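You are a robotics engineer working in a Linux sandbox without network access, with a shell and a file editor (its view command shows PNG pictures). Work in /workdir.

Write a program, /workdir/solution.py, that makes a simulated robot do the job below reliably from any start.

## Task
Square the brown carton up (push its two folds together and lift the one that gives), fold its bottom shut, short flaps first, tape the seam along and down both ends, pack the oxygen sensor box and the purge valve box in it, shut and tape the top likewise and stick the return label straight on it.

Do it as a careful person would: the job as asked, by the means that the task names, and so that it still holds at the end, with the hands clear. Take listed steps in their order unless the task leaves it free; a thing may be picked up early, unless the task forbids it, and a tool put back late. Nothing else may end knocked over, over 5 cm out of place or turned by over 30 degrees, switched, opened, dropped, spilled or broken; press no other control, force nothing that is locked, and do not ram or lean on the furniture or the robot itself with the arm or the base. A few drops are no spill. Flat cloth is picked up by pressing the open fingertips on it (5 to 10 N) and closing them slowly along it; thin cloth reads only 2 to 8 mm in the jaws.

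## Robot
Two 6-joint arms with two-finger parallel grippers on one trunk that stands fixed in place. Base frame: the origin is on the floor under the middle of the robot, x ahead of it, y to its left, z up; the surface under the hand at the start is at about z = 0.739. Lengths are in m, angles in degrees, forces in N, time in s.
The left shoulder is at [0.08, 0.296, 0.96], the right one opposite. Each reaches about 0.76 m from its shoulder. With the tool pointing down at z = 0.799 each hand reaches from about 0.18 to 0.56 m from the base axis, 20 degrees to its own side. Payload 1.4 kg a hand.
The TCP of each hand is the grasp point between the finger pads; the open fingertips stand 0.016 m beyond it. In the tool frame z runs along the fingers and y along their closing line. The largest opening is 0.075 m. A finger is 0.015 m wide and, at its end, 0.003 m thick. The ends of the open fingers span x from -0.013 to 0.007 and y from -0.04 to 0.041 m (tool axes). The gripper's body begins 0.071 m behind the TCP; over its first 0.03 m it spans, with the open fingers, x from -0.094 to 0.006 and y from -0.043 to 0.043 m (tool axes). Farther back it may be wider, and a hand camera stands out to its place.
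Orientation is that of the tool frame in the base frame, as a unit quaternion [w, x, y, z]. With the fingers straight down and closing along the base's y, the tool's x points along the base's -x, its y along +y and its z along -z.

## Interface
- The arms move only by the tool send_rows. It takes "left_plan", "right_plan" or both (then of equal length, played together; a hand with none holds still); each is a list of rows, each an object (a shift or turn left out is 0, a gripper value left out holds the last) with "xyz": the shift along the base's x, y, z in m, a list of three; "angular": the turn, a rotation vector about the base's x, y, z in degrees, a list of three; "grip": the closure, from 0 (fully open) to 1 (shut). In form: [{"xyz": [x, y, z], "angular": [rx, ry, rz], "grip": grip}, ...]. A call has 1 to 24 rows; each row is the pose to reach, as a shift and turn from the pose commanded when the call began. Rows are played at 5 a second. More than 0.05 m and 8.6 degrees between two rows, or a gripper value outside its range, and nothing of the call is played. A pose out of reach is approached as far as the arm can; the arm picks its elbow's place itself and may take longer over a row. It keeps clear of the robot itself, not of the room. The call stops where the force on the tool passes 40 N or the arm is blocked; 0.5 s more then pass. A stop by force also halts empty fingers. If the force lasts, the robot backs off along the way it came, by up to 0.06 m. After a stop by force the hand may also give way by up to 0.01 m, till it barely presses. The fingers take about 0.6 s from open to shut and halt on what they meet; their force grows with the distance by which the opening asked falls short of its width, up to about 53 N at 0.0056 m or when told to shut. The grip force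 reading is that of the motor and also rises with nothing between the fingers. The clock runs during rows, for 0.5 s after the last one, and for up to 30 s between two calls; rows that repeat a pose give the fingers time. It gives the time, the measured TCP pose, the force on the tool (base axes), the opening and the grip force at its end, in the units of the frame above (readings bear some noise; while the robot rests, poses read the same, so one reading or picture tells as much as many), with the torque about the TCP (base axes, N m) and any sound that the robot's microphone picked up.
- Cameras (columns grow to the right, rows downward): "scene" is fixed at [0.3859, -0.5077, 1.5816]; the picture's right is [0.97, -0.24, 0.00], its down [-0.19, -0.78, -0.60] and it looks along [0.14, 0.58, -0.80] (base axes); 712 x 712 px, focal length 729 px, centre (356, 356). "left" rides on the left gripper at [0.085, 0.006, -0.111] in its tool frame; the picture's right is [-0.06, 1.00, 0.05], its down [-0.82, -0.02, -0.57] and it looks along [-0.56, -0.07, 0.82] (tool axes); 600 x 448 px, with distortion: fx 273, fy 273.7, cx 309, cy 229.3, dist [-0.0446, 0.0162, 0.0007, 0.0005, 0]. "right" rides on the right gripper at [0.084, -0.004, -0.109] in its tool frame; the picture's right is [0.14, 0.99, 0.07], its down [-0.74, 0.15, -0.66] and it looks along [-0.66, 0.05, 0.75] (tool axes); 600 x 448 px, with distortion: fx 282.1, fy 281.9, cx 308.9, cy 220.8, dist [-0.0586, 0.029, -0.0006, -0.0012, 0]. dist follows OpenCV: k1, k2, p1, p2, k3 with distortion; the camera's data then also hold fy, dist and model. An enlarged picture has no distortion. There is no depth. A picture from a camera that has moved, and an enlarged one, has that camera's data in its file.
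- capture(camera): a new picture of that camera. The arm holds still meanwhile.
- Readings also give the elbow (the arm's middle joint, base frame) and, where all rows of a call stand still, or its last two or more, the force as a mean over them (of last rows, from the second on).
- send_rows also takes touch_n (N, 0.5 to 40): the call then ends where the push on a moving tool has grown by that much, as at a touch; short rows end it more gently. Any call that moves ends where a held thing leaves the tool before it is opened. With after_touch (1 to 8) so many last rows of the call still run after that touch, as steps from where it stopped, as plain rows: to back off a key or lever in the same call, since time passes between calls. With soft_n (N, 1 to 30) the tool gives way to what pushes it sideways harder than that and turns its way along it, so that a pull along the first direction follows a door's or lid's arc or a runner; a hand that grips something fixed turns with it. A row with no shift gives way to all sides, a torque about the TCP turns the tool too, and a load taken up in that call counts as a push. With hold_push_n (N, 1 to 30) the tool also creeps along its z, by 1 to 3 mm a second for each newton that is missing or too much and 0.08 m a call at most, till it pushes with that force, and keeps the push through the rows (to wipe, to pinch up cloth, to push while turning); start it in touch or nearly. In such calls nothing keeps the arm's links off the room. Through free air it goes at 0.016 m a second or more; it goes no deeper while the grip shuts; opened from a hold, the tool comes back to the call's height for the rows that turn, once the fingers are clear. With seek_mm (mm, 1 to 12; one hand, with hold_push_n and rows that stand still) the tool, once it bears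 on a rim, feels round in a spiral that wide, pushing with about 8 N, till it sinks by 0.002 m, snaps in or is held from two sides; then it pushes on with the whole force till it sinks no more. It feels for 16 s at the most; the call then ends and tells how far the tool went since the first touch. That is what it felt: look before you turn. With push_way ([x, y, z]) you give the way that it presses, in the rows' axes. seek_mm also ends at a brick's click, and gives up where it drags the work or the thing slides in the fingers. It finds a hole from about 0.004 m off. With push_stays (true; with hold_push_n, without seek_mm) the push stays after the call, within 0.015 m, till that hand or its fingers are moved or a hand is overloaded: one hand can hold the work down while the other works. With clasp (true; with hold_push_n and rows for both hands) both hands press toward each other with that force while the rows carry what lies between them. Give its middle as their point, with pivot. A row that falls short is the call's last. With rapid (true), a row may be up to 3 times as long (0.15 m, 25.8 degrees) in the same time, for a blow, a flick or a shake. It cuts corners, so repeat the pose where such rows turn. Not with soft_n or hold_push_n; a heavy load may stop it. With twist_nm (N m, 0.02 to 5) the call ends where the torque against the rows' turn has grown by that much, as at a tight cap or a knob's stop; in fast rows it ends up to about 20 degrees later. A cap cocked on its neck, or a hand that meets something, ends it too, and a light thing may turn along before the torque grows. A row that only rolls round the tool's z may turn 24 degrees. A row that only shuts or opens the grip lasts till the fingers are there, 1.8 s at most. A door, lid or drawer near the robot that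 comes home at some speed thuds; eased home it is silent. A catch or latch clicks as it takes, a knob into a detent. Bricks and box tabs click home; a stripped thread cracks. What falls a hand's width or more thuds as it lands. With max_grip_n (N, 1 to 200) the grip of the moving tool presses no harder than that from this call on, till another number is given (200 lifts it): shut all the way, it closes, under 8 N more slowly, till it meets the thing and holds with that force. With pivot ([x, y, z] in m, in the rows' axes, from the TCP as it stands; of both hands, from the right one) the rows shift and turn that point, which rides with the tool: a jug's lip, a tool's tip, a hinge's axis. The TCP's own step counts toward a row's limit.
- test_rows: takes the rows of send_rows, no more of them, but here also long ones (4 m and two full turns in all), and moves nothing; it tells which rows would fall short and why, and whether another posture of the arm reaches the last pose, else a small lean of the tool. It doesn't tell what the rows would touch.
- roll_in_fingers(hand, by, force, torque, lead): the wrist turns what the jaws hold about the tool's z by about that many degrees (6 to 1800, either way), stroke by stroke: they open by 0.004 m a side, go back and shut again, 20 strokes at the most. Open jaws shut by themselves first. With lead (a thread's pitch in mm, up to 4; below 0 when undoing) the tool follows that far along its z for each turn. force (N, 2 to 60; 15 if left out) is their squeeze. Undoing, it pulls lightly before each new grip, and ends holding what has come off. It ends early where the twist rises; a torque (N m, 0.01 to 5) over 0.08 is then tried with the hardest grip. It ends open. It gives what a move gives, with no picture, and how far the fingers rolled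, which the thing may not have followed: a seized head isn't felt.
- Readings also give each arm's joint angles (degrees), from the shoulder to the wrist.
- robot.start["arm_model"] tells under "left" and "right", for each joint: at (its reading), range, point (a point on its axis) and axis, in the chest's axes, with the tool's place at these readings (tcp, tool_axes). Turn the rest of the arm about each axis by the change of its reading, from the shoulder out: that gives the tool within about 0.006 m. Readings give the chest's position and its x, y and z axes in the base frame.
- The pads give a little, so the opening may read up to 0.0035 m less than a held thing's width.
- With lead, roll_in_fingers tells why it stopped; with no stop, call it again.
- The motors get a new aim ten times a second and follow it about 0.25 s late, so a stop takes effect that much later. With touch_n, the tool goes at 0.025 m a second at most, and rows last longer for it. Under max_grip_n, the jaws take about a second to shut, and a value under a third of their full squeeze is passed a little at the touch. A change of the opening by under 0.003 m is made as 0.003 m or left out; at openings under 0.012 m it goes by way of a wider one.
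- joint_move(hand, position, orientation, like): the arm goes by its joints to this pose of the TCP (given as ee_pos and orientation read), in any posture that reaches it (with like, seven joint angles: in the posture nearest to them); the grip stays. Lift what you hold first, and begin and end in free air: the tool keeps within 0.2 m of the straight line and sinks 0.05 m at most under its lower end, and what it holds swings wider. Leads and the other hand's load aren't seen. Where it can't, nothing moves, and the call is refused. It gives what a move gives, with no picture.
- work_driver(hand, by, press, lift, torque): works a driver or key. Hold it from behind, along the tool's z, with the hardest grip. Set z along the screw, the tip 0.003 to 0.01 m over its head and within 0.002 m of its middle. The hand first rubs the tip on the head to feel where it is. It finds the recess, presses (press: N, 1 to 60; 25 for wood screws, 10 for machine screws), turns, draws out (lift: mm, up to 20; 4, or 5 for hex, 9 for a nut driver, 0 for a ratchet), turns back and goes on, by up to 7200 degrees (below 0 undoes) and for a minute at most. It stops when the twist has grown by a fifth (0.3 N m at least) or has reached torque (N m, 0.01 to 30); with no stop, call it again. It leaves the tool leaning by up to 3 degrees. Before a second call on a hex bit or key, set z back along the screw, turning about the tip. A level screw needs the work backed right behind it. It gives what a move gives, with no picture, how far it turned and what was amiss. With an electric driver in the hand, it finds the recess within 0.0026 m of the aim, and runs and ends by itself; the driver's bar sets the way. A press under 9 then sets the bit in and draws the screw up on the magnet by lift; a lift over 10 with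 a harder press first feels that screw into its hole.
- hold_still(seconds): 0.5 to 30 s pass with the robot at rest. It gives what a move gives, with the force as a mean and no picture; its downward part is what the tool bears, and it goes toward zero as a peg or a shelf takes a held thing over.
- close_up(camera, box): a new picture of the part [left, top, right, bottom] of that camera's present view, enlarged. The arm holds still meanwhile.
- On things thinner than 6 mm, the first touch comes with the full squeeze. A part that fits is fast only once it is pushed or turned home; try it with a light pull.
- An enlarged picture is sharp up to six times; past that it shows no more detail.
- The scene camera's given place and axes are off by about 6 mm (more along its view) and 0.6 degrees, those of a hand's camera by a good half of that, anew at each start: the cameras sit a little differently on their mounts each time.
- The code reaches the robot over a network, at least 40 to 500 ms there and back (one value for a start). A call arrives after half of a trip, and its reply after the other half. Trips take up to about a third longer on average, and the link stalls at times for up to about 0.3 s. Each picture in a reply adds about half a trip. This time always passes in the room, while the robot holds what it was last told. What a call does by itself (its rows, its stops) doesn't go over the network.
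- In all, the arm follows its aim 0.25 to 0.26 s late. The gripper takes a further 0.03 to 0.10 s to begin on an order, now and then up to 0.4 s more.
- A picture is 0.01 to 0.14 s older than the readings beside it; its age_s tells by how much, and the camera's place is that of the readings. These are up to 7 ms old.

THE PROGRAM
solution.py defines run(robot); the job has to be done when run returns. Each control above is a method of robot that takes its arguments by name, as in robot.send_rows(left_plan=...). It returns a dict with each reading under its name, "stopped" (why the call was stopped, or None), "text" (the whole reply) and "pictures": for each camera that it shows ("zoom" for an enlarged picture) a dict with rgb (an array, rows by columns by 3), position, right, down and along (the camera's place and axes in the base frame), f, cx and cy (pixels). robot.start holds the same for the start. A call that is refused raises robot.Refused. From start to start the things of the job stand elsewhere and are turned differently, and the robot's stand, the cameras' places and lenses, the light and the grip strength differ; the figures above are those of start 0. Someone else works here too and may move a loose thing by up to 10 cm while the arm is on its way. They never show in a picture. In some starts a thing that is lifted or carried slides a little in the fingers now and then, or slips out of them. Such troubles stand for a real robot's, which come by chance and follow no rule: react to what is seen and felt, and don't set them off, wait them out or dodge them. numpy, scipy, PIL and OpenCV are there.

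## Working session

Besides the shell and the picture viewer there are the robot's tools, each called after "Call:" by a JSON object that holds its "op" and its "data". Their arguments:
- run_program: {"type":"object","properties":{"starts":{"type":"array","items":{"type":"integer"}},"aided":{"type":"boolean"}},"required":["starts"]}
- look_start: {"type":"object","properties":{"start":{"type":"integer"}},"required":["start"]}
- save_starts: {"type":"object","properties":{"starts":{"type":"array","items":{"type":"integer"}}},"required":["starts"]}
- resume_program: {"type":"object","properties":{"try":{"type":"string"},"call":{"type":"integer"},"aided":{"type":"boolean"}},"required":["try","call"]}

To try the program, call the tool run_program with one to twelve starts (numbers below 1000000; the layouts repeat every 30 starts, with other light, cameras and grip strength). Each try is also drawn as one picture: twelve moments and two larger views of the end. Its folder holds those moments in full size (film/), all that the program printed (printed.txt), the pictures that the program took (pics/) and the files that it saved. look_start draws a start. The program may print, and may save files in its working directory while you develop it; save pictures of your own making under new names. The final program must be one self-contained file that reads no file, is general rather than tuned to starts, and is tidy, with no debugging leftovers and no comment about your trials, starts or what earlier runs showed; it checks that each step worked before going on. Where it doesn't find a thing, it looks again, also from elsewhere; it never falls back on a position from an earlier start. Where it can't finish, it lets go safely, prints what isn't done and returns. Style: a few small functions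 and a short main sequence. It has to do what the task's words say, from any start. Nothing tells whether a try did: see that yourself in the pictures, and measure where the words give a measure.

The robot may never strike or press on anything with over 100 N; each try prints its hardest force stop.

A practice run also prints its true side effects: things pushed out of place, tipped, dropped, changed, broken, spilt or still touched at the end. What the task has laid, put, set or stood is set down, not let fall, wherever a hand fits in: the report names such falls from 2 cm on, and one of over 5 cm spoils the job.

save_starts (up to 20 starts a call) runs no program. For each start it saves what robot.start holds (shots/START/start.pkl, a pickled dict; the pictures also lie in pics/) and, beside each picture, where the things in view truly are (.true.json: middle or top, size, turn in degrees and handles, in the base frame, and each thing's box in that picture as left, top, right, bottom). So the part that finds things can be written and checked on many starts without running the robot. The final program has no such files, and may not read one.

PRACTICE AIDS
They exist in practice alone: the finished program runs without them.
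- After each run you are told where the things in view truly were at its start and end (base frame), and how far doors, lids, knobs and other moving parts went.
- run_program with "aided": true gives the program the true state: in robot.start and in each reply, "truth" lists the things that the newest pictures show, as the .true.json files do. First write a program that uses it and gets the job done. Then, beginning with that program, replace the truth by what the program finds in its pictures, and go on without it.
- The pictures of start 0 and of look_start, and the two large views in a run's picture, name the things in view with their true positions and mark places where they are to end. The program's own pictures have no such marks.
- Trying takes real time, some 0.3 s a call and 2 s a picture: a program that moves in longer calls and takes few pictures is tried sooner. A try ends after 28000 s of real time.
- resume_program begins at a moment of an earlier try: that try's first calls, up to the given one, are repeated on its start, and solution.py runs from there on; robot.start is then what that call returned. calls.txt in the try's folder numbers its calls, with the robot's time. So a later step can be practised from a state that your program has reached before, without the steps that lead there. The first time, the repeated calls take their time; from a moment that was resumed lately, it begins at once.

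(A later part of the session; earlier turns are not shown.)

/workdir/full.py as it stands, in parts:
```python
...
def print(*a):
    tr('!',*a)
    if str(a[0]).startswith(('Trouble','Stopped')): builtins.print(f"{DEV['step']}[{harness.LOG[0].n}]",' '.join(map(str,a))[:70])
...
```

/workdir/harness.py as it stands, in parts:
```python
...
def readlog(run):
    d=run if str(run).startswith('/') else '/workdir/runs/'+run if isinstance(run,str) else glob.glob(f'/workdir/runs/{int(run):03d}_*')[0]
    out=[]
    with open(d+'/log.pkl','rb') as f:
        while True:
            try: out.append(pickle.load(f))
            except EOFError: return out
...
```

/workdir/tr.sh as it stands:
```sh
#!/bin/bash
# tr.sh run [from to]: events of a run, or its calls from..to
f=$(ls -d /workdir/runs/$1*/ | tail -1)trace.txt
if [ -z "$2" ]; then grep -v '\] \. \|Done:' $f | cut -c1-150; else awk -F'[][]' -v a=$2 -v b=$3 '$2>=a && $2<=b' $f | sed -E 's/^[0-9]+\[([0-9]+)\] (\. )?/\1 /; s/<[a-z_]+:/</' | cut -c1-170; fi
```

View /workdir/runs/101_start0/film.png

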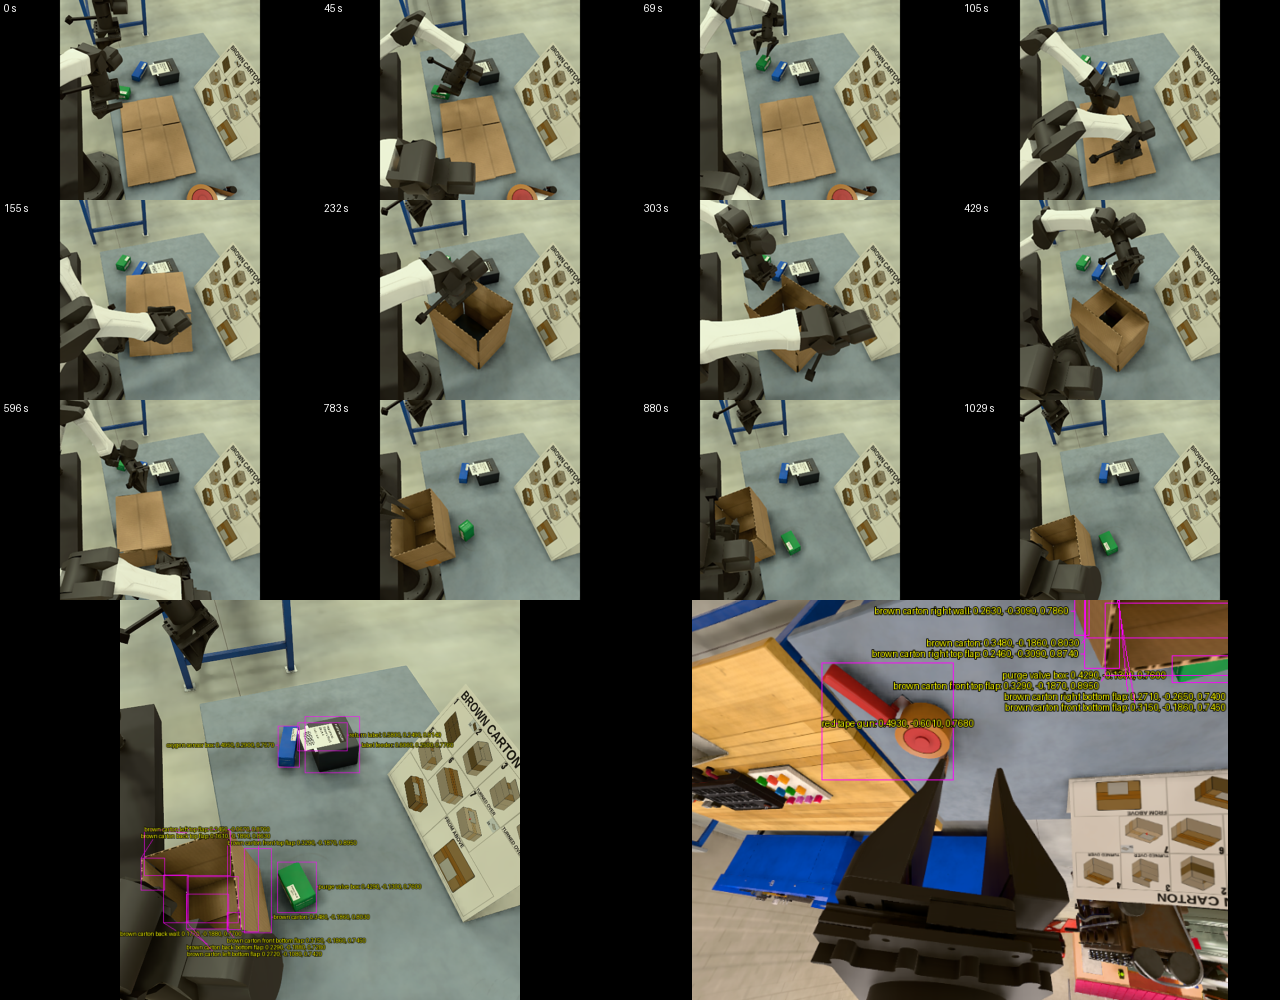

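```bash
cd /workdir && cat harness.py | head -90; cat lg.py; cat costs.py
```

```text
"""development harness: logs calls, lets experiments resume."""
import os,sys,glob,pickle,time,json,numpy as np
np.set_printoptions(precision=3,suppress=True,linewidth=160)
def load(g):
    for f in sorted(glob.glob('/workdir/src/*.py')): exec(compile(open(f).read(),f,'exec'),g)
    wr=g['within_reach']
    def within_reach(hand,T):
        U=wr(hand,T)
        if U is not T:
            d=np.linalg.norm(U[:3,3]-T[:3,3]); a=np.linalg.norm(g['turn_of'](U[:3,:3]@T[:3,:3].T))
            if (d>0.003 or a>8) and g.get('_last')!=(hand,LOG[0].n): g['_last']=(hand,LOG[0].n); (g['OUT'].append if 'OUT' in g else print)(f'clamp {hand[0]} {d*1000:.0f}mm {a:.0f}deg')
        return U
    g['within_reach']=within_reach
LOG=[None]
class Log:
    def __init__(s,robot,n0=0):
        s.r=robot; s.start=robot.start; s.Refused=robot.Refused; s.n=n0; s.f=open('log.pkl','ab'); s.truth={}; s.t0=time.time()
        s.note(robot.start); s.hook=None; s.mem={}; s.A=None; LOG[0]=s
    def note(s,r):
        t=r.get('truth') if isinstance(r,dict) else None
        if t:
            s.fresh={x['name']:x for x in (t['things'] if isinstance(t,dict) else t)}
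            s.truth.update(s.fresh)
    def __getattr__(s,name):
        fn=getattr(s.r,name)
        def call(**k):
            t=time.time(); r=fn(**k); s.n+=1; s.note(r)
            pickle.dump(dict(n=s.n,arms={h:dict(a.__dict__) for h,a in s.A.items()} if s.A else None,mem=s.mem,name=name,args=k,dt=time.time()-t,reply={a:b for a,b in r.items() if a!='pictures'},pics=list(r.get('pictures',{}))),s.f); s.f.flush()
            if r.get('stopped'): print(f'[{s.n}] STOPPED',r['stopped'][:150])
            for key in r:
                if 'reach' in key or 'clear' in key: print(f'[{s.n}]',key,r[key])
            if s.hook: s.hook(name,r)
            return r
        return call
def readlog(run):
    d=run if str(run).startswith('/') else '/workdir/runs/'+run if isinstance(run,str) else glob.glob(f'/workdir/runs/{int(run):03d}_*')[0]
    out=[]
    with open(d+'/log.pkl','rb') as f:
        while True:
            try: out.append(pickle.load(f))
            except EOFError: return out
def state(R,tag='',cam='scene'):
    if cam: R.capture(camera=cam)
    T=R.fresh; c=T.get('brown carton',{})
    w=[(180-T['brown carton back wall']['now']) if 'back' in n else T[n]['now'] for n in T if n.endswith('wall')]
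    f=lambda e:' '.join(f"{n[0].upper()}{T['brown carton %s %s flap'%(n,e)]['now']:.0f}" if 'brown carton %s %s flap'%(n,e) in T else n[0]+'?' for n in ('left','right','front','back'))
    print(f'[{R.n}] {tag}: c',c.get('centre'),'yaw',c.get('yaw'),'tilt',c.get('tilt'),'wall',w[:1],'bot',f('bottom'),'top',f('top'))
def save(R,**k): pickle.dump(k,open(f'state_{R.n}.pkl','wb'))
def restore(run,n):
    return pickle.load(open(glob.glob(f'/workdir/runs/{int(run):03d}_*')[0]+f'/state_{n}.pkl','rb'))

def begin(robot,g,run=None,n=0):
    R=Log(robot,n)
    if run:
        L=[l for l in readlog(run) if l['n']<=n]
        assert L[-1]['n']==n
        for l in L: R.note(l['reply']); pickle.dump(l,R.f)
        R.note(robot.start)
        if 'left_ee_pos' not in R.start: R.start=[l['reply'] for l in L if 'left_ee_pos' in l['reply']][-1]
    A=g['Arms'](R); R.A=A
    if run:
        for h in A:
            A[h].__dict__.update(L[-1]['arms'][h]); A[h].note(R.start)
        R.mem=L[-1]['mem']
    return R,A
def mark(R,tag):
    R.hold_still(seconds=0.5); print('MARK',tag,R.n)
def calibrated(R,A,g):
    import dev
    views=g['look_around'](A); cal=g['Calibration'](A,views); c=R.truth['brown carton']
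    C=cal.level_on(g['pose']([*c['centre'][:2],c['foot_top_z'][0]],g['rot']([0,0,1],c['yaw'])))
    R.mem['C']=C; R.mem['W']=C@g['inv'](g['pose']([*c['centre'][:2],c['foot_top_z'][0]],g['rot']([0,0,1],true_yaw(R))))
    dev.saveviews(views,R.truth); mark(R,'calibrated'); return C
def true_yaw(R):
    T=R.truth; d=np.subtract(T['brown carton back wall']['pivot'],T['brown carton']['centre']); return np.degrees(np.arctan2(d[1],d[0]))
SIDES=('front','right','back','left')
def true_carton(R,g,cam='scene'):
    """pose (in the program's frame), opening and flaps from the truth"""
    if cam: R.capture(camera=cam)
    T=R.truth; F=R.fresh
    w=[(180-F[n]['now']) if 'back' in n else F[n]['now'] for n in F if n.endswith('wall')]; th=w[0] if w else T['brown carton right wall']['now']
    fl=np.array([T.get(f'brown carton {s} {e} flap',{}).get('now',0) for e in ('bottom','top') for s in SIDES])
    B=g['carton_blocks'](np.eye(4),th,fl); a=[];b=[]
    for k,s in enumerate(SIDES):
        for j,n in enumerate((f'brown carton {s} wall' if k else 'brown carton',f'brown carton {s} bottom flap',f'brown carton {s} top flap')):
            if n in F: a.append(B[3*k+j][0][:3,3]); b.append(F[n]['centre'])
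    a,b=np.array(a),np.array(b); Rm=g['Rotation'].align_vectors(b-b.mean(0),a-a.mean(0))[0].as_matrix()
    return R.mem['W']@g['pose'](b.mean(0)-Rm@a.mean(0),Rm),th,fl
def true_blocks(R,g,skip=()):
    W=R.mem['W']; z=R.mem['C'][2,3]; pose,rot,vec=g['pose'],g['rot'],g['vec']
import sys
exec(open('/workdir/off.py').read())
run=sys.argv[1]; run=int(run) if run.isdigit() else run
a,b=int(sys.argv[2]),int(sys.argv[3])
for l in harness.readlog(run):
    r=l['reply']
    if a<=l['n']<=b and 'left_ee_pos' in r:
        tips=[]
        for h in HANDS:
            arm=Arm.__new__(Arm); arm.__dict__.update(l['arms'][h]); arm.note(r); p=apply(arm.at(),arm.end); tips.append((p,((p-apply(arm.goal,arm.end))*1000).round().astype(int),arm.force.round().astype(int),round(arm.width,3)))
        print(l['n'],l['name'][:4],r.get('t'),*tips[0],'|',*tips[1],'d %.3f'%length(tips[0][0]-tips[1][0]),[ (k,v) for k,v in r.items() if not k.startswith(('left','right','chest','t','pic','stop'))] or '')
# logs the costs of plans through cost_note(where, value)
import sys
def where(k=2):
    f=sys._getframe(k)
    while f.f_code.co_name in('<lambda>','<listcomp>','<dictcomp>'): f=f.f_back
    return f.f_code.co_qualname.split('.')[0 if f.f_code.co_name=='__init__' else -1] if hasattr(f.f_code,'co_qualname') else f.f_code.co_name
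def cost_note(what,hand,value):
    if value>0.5: tr('cost',what,hand,'%.2f'%value)
_search,_smoothest,_plan_stroke,_plan_way=search,smoothest,plan_stroke,plan_way
def search(cost,*a):
    x=_search(cost,*a); w=where()
    if w not in('plan_way','look','edge'): cost_note(w,x.round(2),float(cost(x[None])[0]))
    return x
def plan_stroke(hand,points,scenes,wish,*a):
    P=_plan_stroke(hand,points,scenes,wish,*a); r=[float(risk(hand,T,*s)) for T,s in zip(P,scenes)]; k=int(np.argmax(r)); cost_note(where(),hand+' %d/%d'%(k,len(r))+why(hand,P[k],*scenes[k]).split(']')[1],r[k]); return P
def plan_way(hand,start,goal,blocks,balls,width,held=()):
    P=_plan_way(hand,start,goal,blocks,balls,width,held); r=risk(hand,np.array(P[:-1]),blocks,balls,width,held,0)
    if r.max()>0.8: cost_note('way<'+where(3),hand+' %d/%d '%(r.argmax(),len(r))+why(hand,P[r.argmax()],blocks,balls,width,held,0).split(']')[1],r.max())
    return P
```

```bash
cd /workdir && python3 lg.py 101_start0 297 303; cat off.py; python3 - <<'E'
exec(open('/workdir/off.py').read())
L={l['n']:l for l in harness.readlog('101_start0')}
for n in (299,300,301):
    l=L[n]; print(n,l['reply']['text'][:400]); print(len(l['args']['left_plan']))
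    for r in l['args']['left_plan'][::2]: print(np.round(r['xyz'],3),np.round(r['angular']))
E
```

```text
297 send 661.0 [0.395 0.424 0.759] [-1  1  1] [0 0 2] 0.075 | [ 0.281 -0.102  0.998] [-1  1  0] [ 0 -1 -1] 0.0 d 0.589 
298 send 663.7 [0.394 0.424 0.758] [-2  1  0] [0 0 0] 0.05 | [ 0.281 -0.102  0.998] [0 1 0] [ 0 -2 -1] 0.0 d 0.590 
299 send 665.0 [0.397 0.425 0.799] [1 2 1] [ 2  1 -3] 0.05 | [ 0.281 -0.102  0.998] [-1  1  0] [-1 -2  0] 0.0 d 0.575 
300 send 670.9 [ 0.451 -0.059  1.002] [28 17 33] [-4  7 -2] 0.051 | [ 0.281 -0.102  0.998] [-1  1  0] [-1 -2  0] 0.0 d 0.175 
301 send 671.7 [ 0.439 -0.071  1.   ] [17  6 30] [ 2 -1  3] 0.051 | [ 0.281 -0.102  0.998] [-1  1  0] [ 0 -3 -1] 0.0 d 0.161 
302 send 674.8 [ 0.428 -0.065  0.81 ] [17 -6 21] [-5  5  4] 0.051 | [ 0.281 -0.102  0.998] [-1  1  0] [ 0 -2  0] 0.0 d 0.242 
303 send 676.3 [ 0.426 -0.061  0.797] [15 -1 33] [2 0 9] 0.051 | [ 0.281 -0.102  0.998] [-1  1  0] [ 0 -2 -1] 0.0 d 0.252 
import sys,types; sys.path.insert(0,'/workdir')
import harness,dev; harness.load(globals()); exec(open('/workdir/exp.py').read())
def note(*a): pass
def fake(carton,things={}):
    arms={h:types.SimpleNamespace(hand=h,goal=tool_pose(h,vec(40*SIDE[h],-20,100,60,0,0)),width=0.0,held=()) for h in HANDS}
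    return Bench(arms,0.74,carton.at_height(0.74),dict(things))
def lying(x,y,a,t=0,flaps=np.zeros(8),opening=90): return Carton(pose((x,y,0.9),rot(Z,a)@rot(X,t)),opening,flaps).at_height(0.74)
def layout(s):
    T=dev.truth(s); c=T.get('brown carton')
    if not c: return None
    things={k:(pose((*t['centre'][:2],0.74+t['size'][2]/2),rot(Z,t['yaw'])),np.array(t['size'])/2) for k,n in dict(blue='oxygen sensor box',green='purge valve box',feeder='label feeder',gun='red tape gun').items() for t in [T.get(n)] if t}
    return c['centre'][0],c['centre'][1],c['yaw'],things
class FakeRobot:
    """plays rows without physics"""
    def __init__(s,start): s.start=start; s.r=dict(start); s.n=0; s.T={h:read_pose(start,h) for h in HANDS}; harness.LOG[0]=s
    def send_rows(s,**k):
        s.n+=1
        for h in HANDS:
            if h+'_plan' in k:
                a=s.A[h]; T=inv(a.stand)@a.goal; q=solve_joints(h,T)[0]; f=link_frames(h,q); T=tool_pose(h,q-a.zero-joint_give(weight_torques(f)+a.burden(f),a.way))
                s.r[h+'_ee_pos']=T[:3,3]; s.r[h+'_orientation']=np.roll(Rotation.from_matrix(T[:3,:3]).as_quat(),1)
                if 'grip' in k[h+'_plan'][-1]: s.r[h+'_grip_width']=max(0.002,0.075*(1-k[h+'_plan'][-1]['grip']))
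        return dict(s.r,stopped=None,text='')
    def hold_still(s,**k): s.n+=1; return dict(s.r)
def dry(run,n):
    L=[l for l in harness.readlog(run) if l['n']<=n]; st=[l['reply'] for l in L if 'left_ee_pos' in l['reply']][-1]
    R=FakeRobot(st); A=R.A=Arms(R)
    for h in A: A[h].__dict__.update(L[-1]['arms'][h]); A[h].note(st)
    R.mem=L[-1]['mem']; R.truth={}
    for l in L: harness.Log.note(R,l['reply'])
    W=R.mem['W']; things={k:(W@pose(t['centre'],rot(Z,t['yaw'])),np.array(t['size'])/2) for k,n in dict(blue='oxygen sensor box',green='purge valve box',feeder='label feeder',label='return label',gun='red tape gun').items() for t in [R.truth.get(n)] if t}
    return R,A,Bench(A,R.mem['C'][2,3],Carton(*harness.true_carton(R,globals(),None)),things)
def note(what,hand,value,least=0.0):
    if not what.startswith('bend'): print(f'  {what} {hand} {value:.2f}')
def cached(s):
    vs,T,C,W,raw=pickle.load(open(f'/workdir/cache/{s}.pkl','rb')); out=[]
    for d in vs:
        v=View.__new__(View); v.__dict__.update(d); out.append(v); v.maps={}; v.tones=np.log(cv2.GaussianBlur(v.rgb,(0,0),0.7).astype(np.float32)+60)
    true={k:(W@pose(t['centre'],rot(Z,t['yaw'])),np.array(t['size'])/2) for k,n in dict(NAMES,leaflet='leaflet').items() for t in [T.get(n) or dev.truth(s).get(n)] if t}
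    return out,true,C,raw
CACHED=(0,1,2,3,4,5,7,8,9,10,11,14,15,16,18)
_cached=cached
def cached(s,balance=True):
    vs,true,C,raw=_cached(s)
    for v in vs: v.cast=np.zeros(3,np.float32)
    if balance: balance_colours({h:types.SimpleNamespace() for h in HANDS},vs,C)
    return vs,true,C,raw
299 t: 665.0
left_ee_pos: [0.4081, 0.4176, 0.8173]
left_orientation: [0.09, -0.481, 0.871, 0.033]
left_wrist_force: [1.7, 1.3, -3.0]
left_wrist_torque: [0.0, -0.04, -0.05]
left_grip_width: 0.0504
left_grasp_force: 10.9
left_joint angles: [-20.4, 28.3, 0.0, 106.6, 35.3, 95.3, 36.9]
left_elbow: [0.196, 0.3509, 1.1921]
right_ee_pos: [0.2793, -0.1106, 1.0151]
right_orientation: [-0.132, 0.857, -0.376, 0.3
3
[0.01  0.003 0.028] [ 1. -2. -0.]
[0.01  0.003 0.055] [ 1. -2. -0.]
300 t: 670.9
left_ee_pos: [0.4439, -0.0669, 1.0212]
left_orientation: [0.314, 0.53, 0.787, 0.04]
left_wrist_force: [-3.8, 6.8, -2.0]
left_wrist_torque: [-0.02, -0.11, 0.01]
left_grip_width: 0.0507
left_grasp_force: 13.2
left_joint angles: [49.7, 39.4, 0.0, 48.0, 57.9, 103.5, -22.5]
left_elbow: [0.1811, 0.157, 1.164]
right_ee_pos: [0.2793, -0.1106, 1.0151]
right_orientation: [-0.132, 0.857, -0.376, 0.3
24
[-0.006 -0.021 -0.009] [-3.  3. -5.]
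[-0.004 -0.049 -0.004] [ -4.   6. -13.]
[ 0.02  -0.088  0.017] [ -3.   5. -27.]
[ 0.042 -0.115  0.038] [ -0.   1. -36.]
[ 0.065 -0.148  0.065] [  3.  -3. -46.]
[ 0.084 -0.19   0.09 ] [  6.  -7. -56.]
[ 0.097 -0.238  0.115] [ 10. -11. -67.]
[ 0.103 -0.288  0.142] [ 13. -16. -78.]
[ 0.101 -0.338  0.168] [ 17. -20. -87.]
[ 0.091 -0.382  0.188] [ 20. -24. -96.]
[ 0.076 -0.42   0.199] [  23.  -25. -103.]
[ 0.041 -0.474  0.194] [  27.  -24. -116.]
301 t: 671.7
left_ee_pos: [0.4315, -0.079, 1.0186]
left_orientation: [0.308, 0.565, 0.763, 0.067]
left_wrist_force: [2.1, -0.6, 2.8]
left_wrist_torque: [0.08, -0.07, -0.01]
left_grip_width: 0.0507
left_grasp_force: 13.0
left_joint angles: [52.6, 40.9, 0.0, 46.4, 59.5, 106.5, -25.4]
left_elbow: [0.1771, 0.147, 1.1599]
right_ee_pos: [0.2793, -0.1106, 1.0151]
right_orientation: [-0.132, 0.857, -0.376, 0.
1
[-0.018 -0.014 -0.015] [ 5.  1. -4.]
```

```bash
cd /workdir && cat whole.py; cat plan.py; cat exp.py | head -40; ls cache shots
```

```text
"""dry run of the whole job on recorded layouts: whole.py first last layouts..."""
import os; os.environ['OMP_NUM_THREADS']=os.environ['OPENBLAS_NUM_THREADS']='1'
exec(open('/workdir/off.py').read())
import time
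LAY=pickle.load(open('/workdir/cache/lay.pkl','rb')); OUT=[]
exec(open('/workdir/costs.py').read())
LIM={'way':0.9,'choose_spot':1,'free_place':1,'Fold':0.8,'plan_crease':1.5,'plan_box':1.5,'plan_rise':2,'carry':0.8,'plan_pinch':1,'slide':0.8,'plan_label':1,'hold_b':0.4,'':1}
def cost_note(what,hand,value):
    if value>=[l for k,l in LIM.items() if what.startswith(k)][0]: OUT.append(f"{what} {hand if isinstance(hand,str) or what=='plan_crease' else ''} {value:.1f}")
Bench.find=lambda *a:None
Bench.see_carton=lambda s,*a:[s.look(h,s.carton.frame[:3,3],vec(*SIDES[0])+0.5*SIDE[h]*Y,0.4) for h in HANDS]
View=lambda *a:None
def _take(s,name,hand,grasp,width,force): s.loads[hand]=name,grasp; s.arms.grip(hand,1-width/0.075)
Bench.take=_take
def bench_of(s):
    C,things,E=LAY[s]; st=dev.start(s); R=FakeRobot(st); A=R.A=Arms(R)
    for h in HANDS: A[h].mount=inv(A[h].read)@camera_pose(st['pictures'][h])
    A.swing(dict(left=1,right=1),**{h:tool_pose(h,vec(*q)) for h,q in zip(HANDS,LOOKOUTS[-1])})
    B=Bench(A,C,E); B.things=dict(things)
    B.things['leaflet']=things['leaflet'][0]@turned(Y,-60)@pose((0.15,0,-0.02)),vec(0.15,0.22,0.02)
    B.things['feeder']=things['label'][0]@pose((0.026,0,-FEEDER[2])),FEEDER; B.spots=Spots(B); return B
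if __name__=='__main__':
  for s in map(int,sys.argv[2:]):
    t0=time.time(); OUT.clear(); B=bench_of(s)
    for k,(name,step) in enumerate(STEPS[:int(sys.argv[1])]):
        OUT.append(f'#{k}')
        try: step(B)
        except Failed as e: OUT.append(f'FAILED {e}')
    print(s,'; '.join(OUT).replace('; #',' #').replace('  ',' '),'%.0fs %d calls'%(time.time()-t0,B.arms.robot.n),flush=True)
"""plan.py run step ...: plan views of the bench"""
exec(open('/workdir/off.py').read())
def draw(d,tag=''):
    im=np.full((420,640,3),255,np.uint8)
    def px(p): p=np.asarray(p); return np.stack([(0.6-p[...,1])*420,(1.0-p[...,0])*420],-1).astype(np.int32)
    def box(T,h,c): cv2.polylines(im,[cv2.convexHull(px(apply(T,corners(-h,h))))],True,c,1)
    for E in d['edges']: cv2.polylines(im,[px(apply(E,[(0,-2,0),(0,2,0)]))],False,(120,120,120),1)
    for k,(T,h) in d['things'].items(): box(T,h,dict(green=(0,160,0),blue=(0,0,255),gun=(255,0,0)).get(k,(0,0,0)))
    box(*TRUNK[0],(0,0,0))
    for b,c in zip(d['spots']['room'][-5:],((200,200,200),(200,120,0),(255,0,255),(0,200,200),(120,0,200))): box(*b,c)
    for h in HANDS: cv2.circle(im,tuple(px(arm_foot(h))),4,(0,0,0),-1)
    cv2.putText(im,tag,(5,20),0,0.7,(0,0,0),2); return im
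if __name__=='__main__':
    dev.tile([draw(pickle.load(open(f'/workdir/runs/{r}/step_{k}.pkl','rb'))[1],r) for r,k in zip(sys.argv[1::2],sys.argv[2::2])],3,'/workdir/tmp/v.png')
# helpers for experiments; exec'd into solution globals
import time,pickle
from harness import state,mark
def tip(p,R): return pose(vec(*p)-R@FINGER_END,R)
def other(A,h): o=A[OTHER[h]]; return arm_balls(o.hand,solve_joints(o.hand,o.goal)[0],o.width)
def fat(blocks,d=0.008): return [(T,h+d) for T,h in blocks]
def go(A,h,T,blocks,held=(),**k):
    way,r=plan_way(h,A[h].goal,T,blocks,other(A,h),A[h].width,held)
    if r>0.7: print('  way risk',h,round(float(r),2))
    return A.move(0.22,40,**{h:way},**k)
ROLLER=vec(0.1425,-0.051,0)
def gun_at(p,forward,raise_):
    f=unit(forward); Rg=np.column_stack([f,Z,np.cross(f,Z)])@rot(Z,-raise_)
    return pose(p,Rg)@pose(-ROLLER)
def look_from(A,h,cam,P,env,M):
    def T(x): return pose(cam,leaning(*x.T))@pose(-M[:3,3])
    x,c=search(lambda x:risk(h,T(x),env,other(A,h),touching=0)+8*(1-((T(x)@M)[:,:3,:3]@unit([0,-0.42,1]))@unit(P-cam)),(-60,-120,-170),(120,120,170))
    if c>0.5: print('  look cost',c)
    go(A,h,T(x),env)
def zoom(R,A,h,P,half=70):
    v=View(A,h); p=np.clip(v.pixels(P),half,(600-half,448-half)); return R.close_up(camera=h,box=[int(a) for a in (p[0]-half,p[1]-half*.75,p[0]+half,p[1]+half*.75)])
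DEV={}; QUIET=("bend",)
def note(what,hand,value,least=0.0):
    if value>=least and not what.startswith(QUIET): print(f'  {what} {hand} {value:.2f}')
def cdiff(a,b):
    d=difference(a.frame,b.frame); return f"d {(d[:3]*1000).round()} {d[3:].round(1)} open {a.opening-b.opening:.1f} flaps {(a.flaps-b.flaps).round()}"
def canon(t,e):
    alt=[t,Carton(t.frame@turned(Y,180),t.opening,t.flaps[[2,3,0,1,6,7,4,5]])]; alt+=[c.reversed() for c in alt]
    return min(alt,key=lambda c:length(difference(c.frame,e.frame)[3:]))
def probe(tag,expect=None):
    R=DEV.get('R')
    if R is None or not R.truth: return
    e=expect or DEV['B'].carton; t=canon(Carton(*harness.true_carton(R,globals())),e); d=difference(t.frame,e.frame)
    print(f"[{R.n}] {tag}: off {(d[:3]*1000).round().astype(int)} {d[3:].round(1)} open {t.opening:.0f} flaps {t.flaps.round().astype(int)}",'F',*[R.A[h].force.round().astype(int) for h in HANDS]); return t
def resume(robot,run,n):
    R,A=harness.begin(robot,globals(),run,n); W=R.mem['W']; DEV['R']=R
    for h in HANDS:
        if np.allclose(getattr(A[h],'mount',np.eye(4)),np.eye(4)): View(A,h)
    things={k:(W@pose(t['centre'],rot(Z,t['yaw'])),np.array(t['size'])/2) for k,n in dict(blue='oxygen sensor box',green='purge valve box',feeder='label feeder',label='return label',gun='red tape gun').items() for t in [R.truth.get(n)] if t}
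    B=DEV['B']=Bench(A,R.mem['C'][2,3],Carton(*harness.true_carton(R,globals())),things)
cache:
0.pkl
1.pkl
10.pkl
11.pkl
14.pkl
15.pkl
16.pkl
18.pkl
2.pkl
3.pkl
4.pkl
5.pkl
7.pkl
8.pkl
9.pkl
lay.pkl

shots:
0
1
10
11
12
13
14
15
16
17
18
19
2
3
4
5
6
7
8
9
```

```bash
cd /workdir && ./tr.sh 101_start1 | grep -v 'found\|STEP' | awk -F'[][]' '$2>=60' | cut -c1-190 | head -50; echo; grep -n 'out of reach, app' runs/101_start[1235]/trace.txt | sed -E 's/runs.101_//; s/trace.txt:[0-9]+://; s/out of reach, approached as far as the arm can//' | cut -c1-170 | head -30
```

```text
2[60] seen 0.97 off -1 1 -1, 0 0 0 op 2 fl 0 0 0 0 / 2 fl 0 0 0 0
2[73] seen 0.96 off -1 2 -1, 0 0 0 op 2 fl 0 0 0 0 / 3 fl 0 0 0 0
2[86] seen 0.95 off -2 3 1, 0 0 0 op 2 fl 0 0 0 0 / 2 fl 0 0 0 0
2[99] seen 0.97 off 0 2 -1, 0 0 0 op 2 fl 0 0 0 0 / 3 fl 0 0 0 0
2[118] seen 0.92 off 1 0 0, 0 0 0 op 92 fl 1 -6 1 0 / 92 fl 8 -6 0 0
3[131] seen 0.77 off 2 -1 -1, 0 0 0 op 75 fl 1 -4 0 0 / 75 fl 2 0 4 0
4[131] cost plan_crease [-0.34  1.    0.03] 1.11
4[146] seen 0.82 off 1 -1 -1, 0 0 0 op 86 fl -2 -4 0 31 / 86 fl 0 0 4 29
4[146] cost plan_crease [ 0.36 -0.05 -0.03] 1.30
4[162] seen 0.70 off 1 -1 -1, 0 0 0 op 90 fl -2 29 0 31 / 90 fl 0 32 4 32
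4[191] seen 0.79 off 3 0 -1, 0 0 0 op 90 fl -2 94 0 96 / 90 fl 0 96 4 96
5[191] cost plan_crease [-0.82  0.06  0.03] 0.82
5[205] seen 0.65 off 2 0 -1, 0 0 0 op 90 fl -1 94 20 96 / 90 fl 0 96 24 96
5[205] cost plan_crease [ 0.74 -0.3  -0.02] 1.21
5[224] seen 0.70 off 2 -1 -1, 0 0 0 op 89 fl 20 94 20 96 / 89 fl 20 96 24 96
5[298] seen 0.87 off 1 1 -1, 0 0 0 op 88 fl 90 94 90 96 / 88 fl 88 90 92 90
6[318] seen 0.85 off 1 2 0, 0 0 0 op 92 fl 1 0 1 2 / 92 fl 0 0 0 0
6[333] seen 0.77 off 0 1 0, 0 0 0 op 92 fl 1 -1 6 2 / 92 fl 0 0 0 0
6[333] cost carry_carton right 0/9 spare 23 l3-things 7 0.53
6[346] seen 0.86 off 1 1 0, 0 0 0 op 92 fl 1 2 6 2 / 92 fl 0 0 0 0
6[361] seen 0.71 off 1 2 0, 0 0 0 op 92 fl 1 1 5 2 / 92 fl 0 4 8 0
7[361] cost plan_box_grasp [-1.   11.1   0.13 -0.76  0.38] 1.30
7[367] cost plan_rise [  0.    -0.03   2.95 -24.65  -8.91] 0.55
7[376] cost plan_box_grasp [-1.    9.38 -0.33  0.09  0.19] 2.61
9[404] cost plan_crease [-0.13  0.26  0.04] 0.69
9[431] seen 0.64 off -1 1 0, 0 0 0 op 92 fl 1 1 5 2 / 91 fl 0 4 8 4
9[431] cost plan_crease [ 0.35 -0.08 -0.03] 1.18
9[455] ! [455] right hand out of reach, approached as far as the arm can row 1 (row 1: the arm would meet the robot's body; short by 0.005 m and 3.0 d
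9[455] ! Trouble: out of reach
9[469] seen 0.66 off 33 20 -36, -41 80 0 op 88 fl 90 90 90 90 / 90 fl 0 29 8 4
9[469] cost plan_crease [-1.2  -0.15 -0.05] 223.68
9[471] ! Trouble: the right hand does not reach that far
9[484] seen 0.67 off 31 16 -36, -42 80 -1 op 88 fl 90 90 90 90 / 90 fl 0 29 8 4
9[484] cost plan_crease [-1.2  -0.15 -0.05] 230.35
9[486] ! Trouble: the right hand does not reach that far
9[499] seen 0.65 off 32 18 -36, -41 80 0 op 88 fl 90 90 90 90 / 90 fl 6 29 8 4
9[499] cost plan_crease [-1.2  -0.48 -0.01] 227.67
9[501] ! Trouble: the right hand does not reach that far
9[514] seen 0.65 off 30 16 -36, -42 80 -1 op 88 fl 90 90 90 90 / 90 fl 6 29 8 4
9[514] cost plan_crease [-1.2  -0.5  -0.01] 231.25
9[516] ! Trouble: the right hand does not reach that far
9[524] ! Stopped: a step went wrong five times. Not done: folding the top's short flaps, shutting and taping the top, sticking the label on, putting t

start1/9[455] ! [455] right hand  row 1 (row 1: the arm would meet the robot's body; short by 0.005 m and 3.0 degrees)
start2/7[317] ! [317] left hand  row 22 (row 22: the arm would meet the other arm; short by 0.034 m and 1.0 degrees)
start2/7[320] ! [320] left hand  row 1 (row 1: the arm would meet the other arm; short by 0.042 m and 2.0 degrees)
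start5/10[466] ! [466] right hand  row 14 (row 14: the arm would meet the other arm; short by 0.006 m and 1.0 degrees)
start5/10[526] ! [526] right hand  row 11 (row 11: the arm would meet the other arm; short by 0.008 m and 2.0 degrees)
start5/10[534] ! [534] right hand  row 24 (row 24: joint 4 at its end (1 is at the shoulder); short by 0.021 m and 5.0 degrees)
start5/10[591] ! [591] right hand  row 8 (row 8: the arm would meet the other arm; short by 0.004 m and 1.0 degrees)
start5/10[651] ! [651] right hand  row 8 (row 8: the arm would meet the other arm; short by 0.007 m and 2.0 degrees)
start5/10[659] ! [659] right hand  row 23 (row 23: joint 4 at its end (1 is at the shoulder); short by 0.024 m and 5.0 degrees)
```

```bash
cd /workdir && ./tr.sh 101_start1 404 458 | cut -c1-135
```

```text
404 found blue 0.90 blue off 2 -1 -2, 0 tilt 0
404 ! Done: packing the oxygen sensor box
404 STEP folding the top's short flaps
404 cost plan_crease [-0.13  0.26  0.04] 0.69
405 go:125<134 off 1 2 0, 0 0 0 op 92 fl 1 1 5 2 | 48 -55 -9 F 2 0 2 ; 1 -1 0 F -2 1 -1 
406 go:125<134 off 1 2 0, 0 0 0 op 92 fl 1 1 5 2 | -1 0 -1 F 2 -1 0 ; 1 -1 0 F -2 1 -1 
407 go:125<29 off 1 2 0, 0 0 0 op 92 fl 1 1 5 2 | -1 0 -1 F 1 0 1 ; 0 -3 0 F -2 -4 -2 
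408 crease:30<101 off 1 2 0, 0 0 0 op 92 fl 1 1 5 2 | -1 0 -1 F 2 0 1 ; 1 -1 -1 F 3 4 1 
409 crease:31<101 off 2 0 0, 0 0 0 op 92 fl 1 1 5 1 | -1 0 -1 F 1 0 1 ; 0 -1 -2 F 3 3 0 
410 crease:33<101 off 4 0 0, 0 0 1 op 92 fl 1 1 5 1 | -1 0 -1 F 2 0 2 ; -3 -2 -1 F -5 -4 1 
411 crease:34<101 off 29 -38 0, 0 0 0 op 92 fl 1 1 5 2 | -1 0 -1 F 1 0 1 ; -2 9 30 F -4 3 17 
412 crease:35<101 off 29 -38 0, 0 0 0 op 92 fl 1 1 5 2 | -1 0 -1 F 2 0 1 ; -2 9 30 F -2 2 16 
413 crease:36<101 off 27 -37 0, 0 0 -1 op 92 fl 1 1 5 2 | -1 0 -1 F 2 0 1 ; 8 -7 16 F 0 -4 7 
414 crease:37<101 off 27 -37 0, 0 0 -1 op 92 fl 1 1 5 2 | -1 0 -1 F 1 -1 2 ; 5 -1 14 F 0 -2 0 
415 crease:38<101 off 27 -37 0, 0 0 -1 op 92 fl 1 1 5 2 | -1 0 -1 F 2 0 1 ; 1 -1 3 F -5 -2 -2 
416 go:125<147 off 19 -40 0, 0 0 -3 op 92 fl 1 1 5 2 | 36 60 -4 F 0 0 0 ; 1 -1 3 F -2 -1 0 
417 go:125<147 off 19 -40 0, 0 0 -3 op 92 fl 1 1 5 2 | -1 0 -5 F 1 0 -1 ; 1 -1 3 F -2 0 -2 
418 go:125<147 off 19 -40 0, 0 0 -3 op 92 fl 1 1 5 2 | -1 0 -5 F 0 0 0 ; 0 0 -1 F 2 -1 0 
421 go:125<147 off 19 -40 0, 0 0 -3 op 92 fl 1 1 5 2 | -154 -64 -48 F 0 0 0 ; 0 0 -1 F 2 0 0 
422 go:125<147 off 19 -40 0, 0 0 -3 op 92 fl 1 1 5 2 | 0 1 0 F -5 -1 0 ; 0 0 -1 F 2 0 1 
423 go:125<147 off 19 -40 0, 0 0 -3 op 92 fl 1 1 5 2 | 0 1 0 F -3 -2 0 ; 1 1 1 F -3 -1 -2 
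426 go:125<147 off 19 -40 0, 0 0 -3 op 92 fl 1 1 5 2 | 46 0 -13 F 3 -4 1 ; 1 1 0 F -2 0 -2 
427 go:125<147 off 19 -40 0, 0 0 -3 op 92 fl 1 1 5 2 | 0 2 -1 F 0 -2 2 ; 1 1 0 F -2 -1 -1 
428 go:125<147 off 19 -40 0, 0 0 -3 op 92 fl 1 1 5 2 | 0 2 -1 F 1 -2 1 ; 3 1 0 F 1 -1 0 
429 go:125<147 off 19 -40 0, 0 0 -3 op 92 fl 1 1 5 2 | 0 2 -1 F 1 -2 0 ; -1 1 0 F 2 0 0 
431 seen 0.64 off -1 1 0, 0 0 0 op 92 fl 1 1 5 2 / 91 fl 0 4 8 4
431 cost plan_crease [ 0.35 -0.08 -0.03] 1.18
432 go:125<134 off -1 1 0, 0 0 0 op 92 fl 1 1 5 2 | 2 1 1 F 0 0 0 ; -1 1 0 F 0 1 1 
433 go:125<29 off -1 1 0, 0 0 0 op 92 fl 1 1 5 2 | 2 1 1 F 1 0 -1 ; 0 0 2 F -4 -1 -2 
434 crease:30<101 off -1 1 0, 0 0 0 op 92 fl 1 1 5 2 | 2 1 1 F 1 0 -1 ; 0 0 1 F -1 0 1 
435 crease:31<101 off 0 0 0, 0 0 0 op 92 fl 1 2 5 2 | 2 1 1 F 1 -1 -1 ; -1 -1 0 F 0 0 5 
436 crease:33<101 off -17 41 0, 0 0 2 op 92 fl 1 2 5 2 | 2 1 1 F 1 0 0 ; 0 -1 0 F -2 -2 -1 
437 crease:34<101 off -34 92 0, 0 0 2 op 92 fl 1 2 5 2 | 2 1 1 F 1 -1 0 ; 8 5 30 F -4 -7 18 
438 crease:35<101 off -34 92 0, 0 0 2 op 92 fl 1 2 5 2 | 2 1 1 F 0 0 0 ; 8 5 30 F -2 -6 17 
439 crease:36<101 off -30 88 0, 0 0 3 op 92 fl 1 2 5 2 | 2 1 1 F 0 1 0 ; 3 20 14 F -2 2 8 
440 crease:37<101 off -30 87 0, 0 0 3 op 92 fl 1 1 5 2 | 2 1 1 F 0 0 0 ; 0 5 6 F -1 0 1 
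441 crease:38<101 off -30 87 0, 0 0 3 op 92 fl 1 1 5 2 | 2 1 1 F 0 0 0 ; -1 2 1 F -1 -2 -2 
442 go:125<147 off -10 47 0, 0 0 0 op 92 fl 1 1 5 2 | -1 100 -19 F 2 -2 1 ; -1 2 1 F 0 -1 0 
443 go:125<147 off -10 47 0, 0 0 0 op 92 fl 1 1 5 2 | -1 1 0 F 0 -1 2 ; -1 2 1 F 0 -1 -2 
444 go:125<147 off -10 47 0, 0 0 0 op 92 fl 1 1 5 2 | -1 1 -1 F 0 0 1 ; 1 0 -1 F -4 2 -1 
447 go:125<147 off -10 47 0, 0 0 0 op 92 fl 1 1 5 2 | -122 -62 -12 F -5 2 -1 ; 1 0 -1 F -2 1 0 
448 go:125<147 off -10 47 0, 0 0 0 op 92 fl 1 1 5 2 | 1 2 2 F -6 -2 1 ; 1 0 -1 F -3 1 -1 
449 go:125<147 off -10 47 0, 0 0 0 op 92 fl 1 1 5 2 | 1 1 0 F -2 -1 0 ; 0 1 -1 F -4 0 -1 
452 go:125<147 off -10 47 0, 0 0 0 op 92 fl 1 1 5 2 | 36 -11 -8 F 2 -4 1 ; 0 1 -1 F -2 0 -2 
453 go:125<147 off -10 47 0, 0 0 0 op 92 fl 1 1 5 2 | 0 0 -1 F 1 -1 0 ; 0 1 -1 F -3 -1 -1 
454 go:125<147 off -10 47 0, 0 0 0 op 92 fl 1 1 5 2 | 0 0 -1 F 0 -3 1 ; 3 3 7 F 2 0 1 
455 ! [455] right hand out of reach, approached as far as the arm can row 1 (row 1: the arm would meet the robot's body; short by 0.005
455 go:125<147 off -10 47 0, 0 0 0 op 92 fl 1 1 5 2 | 0 0 -1 F 0 -3 0 ; 3 3 7 F 1 0 1 
455 ! Trouble: out of reach
456 let_go:25 off -10 47 0, 0 0 0 op 92 fl 1 1 5 2 | 0 1 0 F 0 -2 2 ; 0 0 0 F 1 0 2 
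457 let_go:32 off -10 47 0, 0 0 0 op 92 fl 1 1 5 2 | 0 1 -1 F 1 -2 0 ; 0 0 0 F 1 0 0 
458 let_go:34 off -10 47 0, 0 0 0 op 92 fl 1 1 5 2 | 2 0 -1 F 0 4 -3 ; 0 0 0 F 1 1 1 
```

```bash
cd /workdir && ./tr.sh 101_start1 303 361 | grep -v 'go:125<147' | cut -c1-135; python3 plan.py 101_start0 1 101_start1 1 101_start2 1 101_start3 1 101_start5 1 100_start4 6
```

```text
303 ! Done: shutting and taping the bottom
303 STEP turning the carton over
304 go:125<35 off 1 1 -1, 0 0 0 op 92 fl 2 0 0 2 | 0 1 0 F -1 0 3 ; 1 -1 0 F -2 0 -2 
305 go:125<35 off 1 1 -1, 0 0 0 op 92 fl 2 0 0 2 | -1 0 0 F 0 0 1 ; -4 -26 1 F -2 2 0 
306 go:125<35 off 1 1 -1, 0 0 0 op 92 fl 2 0 0 2 | -1 0 0 F 0 0 2 ; 1 -1 2 F -1 -1 0 
307 carry_carton:36<99 off 1 0 -1, 0 0 0 op 92 fl 2 0 0 2 | 2 1 0 F -1 3 0 ; 0 -1 0 F 3 -4 -2 
308 carry_carton:37<99 off 2 -1 -1, 0 0 -1 op 92 fl 1 0 0 2 | 3 1 -1 F -6 10 5 ; 0 0 0 F 5 -7 -1 
309 carry_carton:38<99 off -20 -12 19, -29 50 1 op 92 fl 1 0 0 2 | 3 3 -5 F -4 6 -2 ; -2 2 -4 F 9 -10 -2 
310 carry_carton:39<99 off -5 -14 -49, 44 -79 -10 op 88 fl 90 93 90 94 | -14 -17 11 F -3 1 1 ; -5 15 1 F 4 -4 -1 
311 carry_carton:40<99 off -4 -15 -49, -44 79 -11 op 92 fl 1 0 1 2 | -8 -21 33 F 0 0 4 ; -2 19 30 F -1 -2 8 
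312 carry_carton:41<99 off -1 -9 -47, 42 -78 -12 op 88 fl 90 93 90 94 | 1 -12 33 F -1 -1 7 ; 1 0 12 F 1 1 2 
313 carry_carton:42<99 off -4 3 -47, 41 -80 -12 op 88 fl 90 93 90 94 | 7 -7 33 F 2 -2 2 ; 0 0 1 F -3 2 1 
318 seen 0.85 off 1 2 0, 0 0 0 op 92 fl 1 0 1 2 / 92 fl 0 0 0 0
319 go:125<35 off 1 2 0, 0 0 0 op 92 fl 1 0 1 2 | 23 9 4 F 2 0 0 ; 0 0 0 F 0 0 0 
320 go:125<35 off 1 2 0, 0 0 0 op 92 fl 1 0 1 2 | 1 1 -1 F 1 0 2 ; 0 0 0 F 1 -1 0 
321 go:125<35 off 1 2 0, 0 0 0 op 92 fl 1 0 1 2 | 1 1 -1 F 1 0 2 ; 1 -1 1 F -4 2 2 
322 carry_carton:36<99 off 1 2 0, 0 0 0 op 92 fl 1 0 1 2 | 1 1 -2 F 0 1 2 ; 0 -1 1 F 2 -3 -1 
323 carry_carton:37<99 off 7 5 2, 1 0 2 op 92 fl 1 9 1 5 | 4 -3 4 F 0 5 -1 ; -5 6 2 F 2 -5 0 
324 carry_carton:38<99 off 40 25 0, 0 0 29 op 92 fl 1 -1 1 2 | 6 -11 22 F 0 0 -3 ; -13 16 4 F 0 -1 -2 
325 carry_carton:39<99 off 53 83 1, -1 1 36 op 92 fl 1 -1 6 2 | 12 -7 18 F -2 0 -1 ; -15 13 9 F 0 -5 1 
326 carry_carton:40<99 off 52 80 0, 0 0 37 op 92 fl 1 0 12 2 | 13 -7 17 F 1 -1 2 ; -10 11 42 F -6 -7 11 
327 carry_carton:41<99 off 53 77 2, 1 1 38 op 92 fl 1 -1 16 2 | 1 1 1 F 0 0 -1 ; -4 6 33 F -6 -1 8 
328 carry_carton:42<99 off 50 53 1, 1 -1 49 op 92 fl 2 -1 16 2 | -1 0 -1 F 1 -1 -4 ; 2 6 31 F -6 2 6 
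333 seen 0.77 off 0 1 0, 0 0 0 op 92 fl 1 -1 6 2 / 92 fl 0 0 0 0
333 cost carry_carton right 0/9 spare 23 l3-things 7 0.53
334 go:125<35 off 0 1 0, 0 0 0 op 92 fl 1 -1 6 2 | 1 0 0 F 0 -1 2 ; 1 0 2 F 2 -1 1 
335 go:125<35 off 0 1 0, 0 0 0 op 92 fl 1 -1 6 2 | 1 0 0 F 0 0 2 ; 3 -1 8 F -9 2 2 
336 carry_carton:36<99 off -2 2 0, 0 0 0 op 92 fl 1 1 6 2 | -2 1 -2 F -3 2 1 ; 1 -2 -3 F -3 0 0 
337 carry_carton:37<99 off 6 13 0, 0 0 -2 op 92 fl 1 2 6 2 | 0 3 -2 F -10 7 -2 ; 0 0 1 F 12 -5 -2 
338 carry_carton:38<99 off 8 13 2, 0 1 -2 op 92 fl 1 2 6 2 | 0 3 -4 F -6 4 -2 ; -1 -1 -4 F 12 -5 -2 
339 carry_carton:39<99 off -6 45 3, -3 3 -37 op 92 fl 1 2 6 2 | -5 -9 2 F -4 4 -3 ; 0 -1 -1 F 7 -9 0 
340 carry_carton:40<99 off -7 46 0, 0 0 -35 op 92 fl 1 2 6 2 | 0 -10 8 F -3 5 1 ; 3 -3 28 F 0 -6 6 
341 carry_carton:41<99 off -9 50 0, 0 0 -36 op 92 fl 1 2 6 2 | 0 -2 2 F 1 -1 2 ; -1 -2 4 F -6 2 2 
342 carry_carton:42<99 off -9 50 0, 0 0 -36 op 92 fl 1 2 6 2 | -1 0 -1 F 1 -1 0 ; 2 -1 1 F -5 4 2 
346 seen 0.86 off 1 1 0, 0 0 0 op 92 fl 1 2 6 2 / 92 fl 0 0 0 0
347 go:125<35 off 1 1 0, 0 0 0 op 92 fl 1 2 6 2 | 17 14 1 F 0 1 -1 ; 2 0 0 F 1 -1 0 
348 go:125<35 off 1 1 0, 0 0 0 op 92 fl 1 2 6 2 | 1 0 0 F -2 0 3 ; 2 0 0 F 2 -1 -1 
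349 go:125<35 off 1 1 0, 0 0 0 op 92 fl 1 2 6 2 | 1 -1 0 F -1 0 2 ; 0 0 0 F -6 3 2 
350 carry_carton:36<99 off 1 1 0, 0 0 0 op 92 fl 1 2 6 2 | 2 0 1 F -1 2 2 ; 0 1 -1 F 5 -3 -2 
351 carry_carton:37<99 off 1 1 0, 0 0 0 op 92 fl 1 2 6 2 | 4 0 2 F -4 7 1 ; -1 2 -1 F 6 -8 -1 
352 carry_carton:38<99 off -63 -24 7, -32 76 3 op 92 fl 1 2 6 2 | 7 1 3 F -3 4 -3 ; -4 3 -8 F 1 -4 -2 
353 carry_carton:39<99 off -73 -25 10, -32 79 2 op 92 fl 1 2 6 2 | 8 1 6 F -1 4 -4 ; -4 4 -7 F 6 -5 -2 
354 carry_carton:40<99 off -78 -29 -25, -35 83 1 op 92 fl 1 2 6 2 | 9 1 9 F 0 5 0 ; -5 3 4 F 1 -4 3 
355 carry_carton:41<99 off -77 -36 -36, -40 81 -3 op 92 fl 1 1 5 2 | 1 2 2 F -1 0 0 ; -2 0 0 F 0 1 0 
356 carry_carton:42<99 off -77 -36 -36, -40 81 -3 op 92 fl 1 1 5 2 | 0 1 0 F 2 -2 -1 ; 3 0 0 F -7 5 1 
361 seen 0.71 off 1 2 0, 0 0 0 op 92 fl 1 1 5 2 / 92 fl 0 4 8 0
361 ! Done: turning the carton over
361 STEP packing the purge valve box
361 cost plan_box_grasp [-1.   11.1   0.13 -0.76  0.38] 1.30Traceback (most recent call last):
  File "/workdir/plan.py", line 14, in <module>
    dev.tile([draw(pickle.load(open(f'/workdir/runs/{r}/step_{k}.pkl','rb'))[1],r) for r,k in zip(sys.argv[1::2],sys.argv[2::2])],3,'/workdir/tmp/v.png')
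                               ~~~~^^^^^^^^^^^^^^^^^^^^^^^^^^^^^^^^^^^^^^^^
FileNotFoundError: [Errno 2] No such file or directory: '/workdir/runs/100_start4/step_6.pkl'
```

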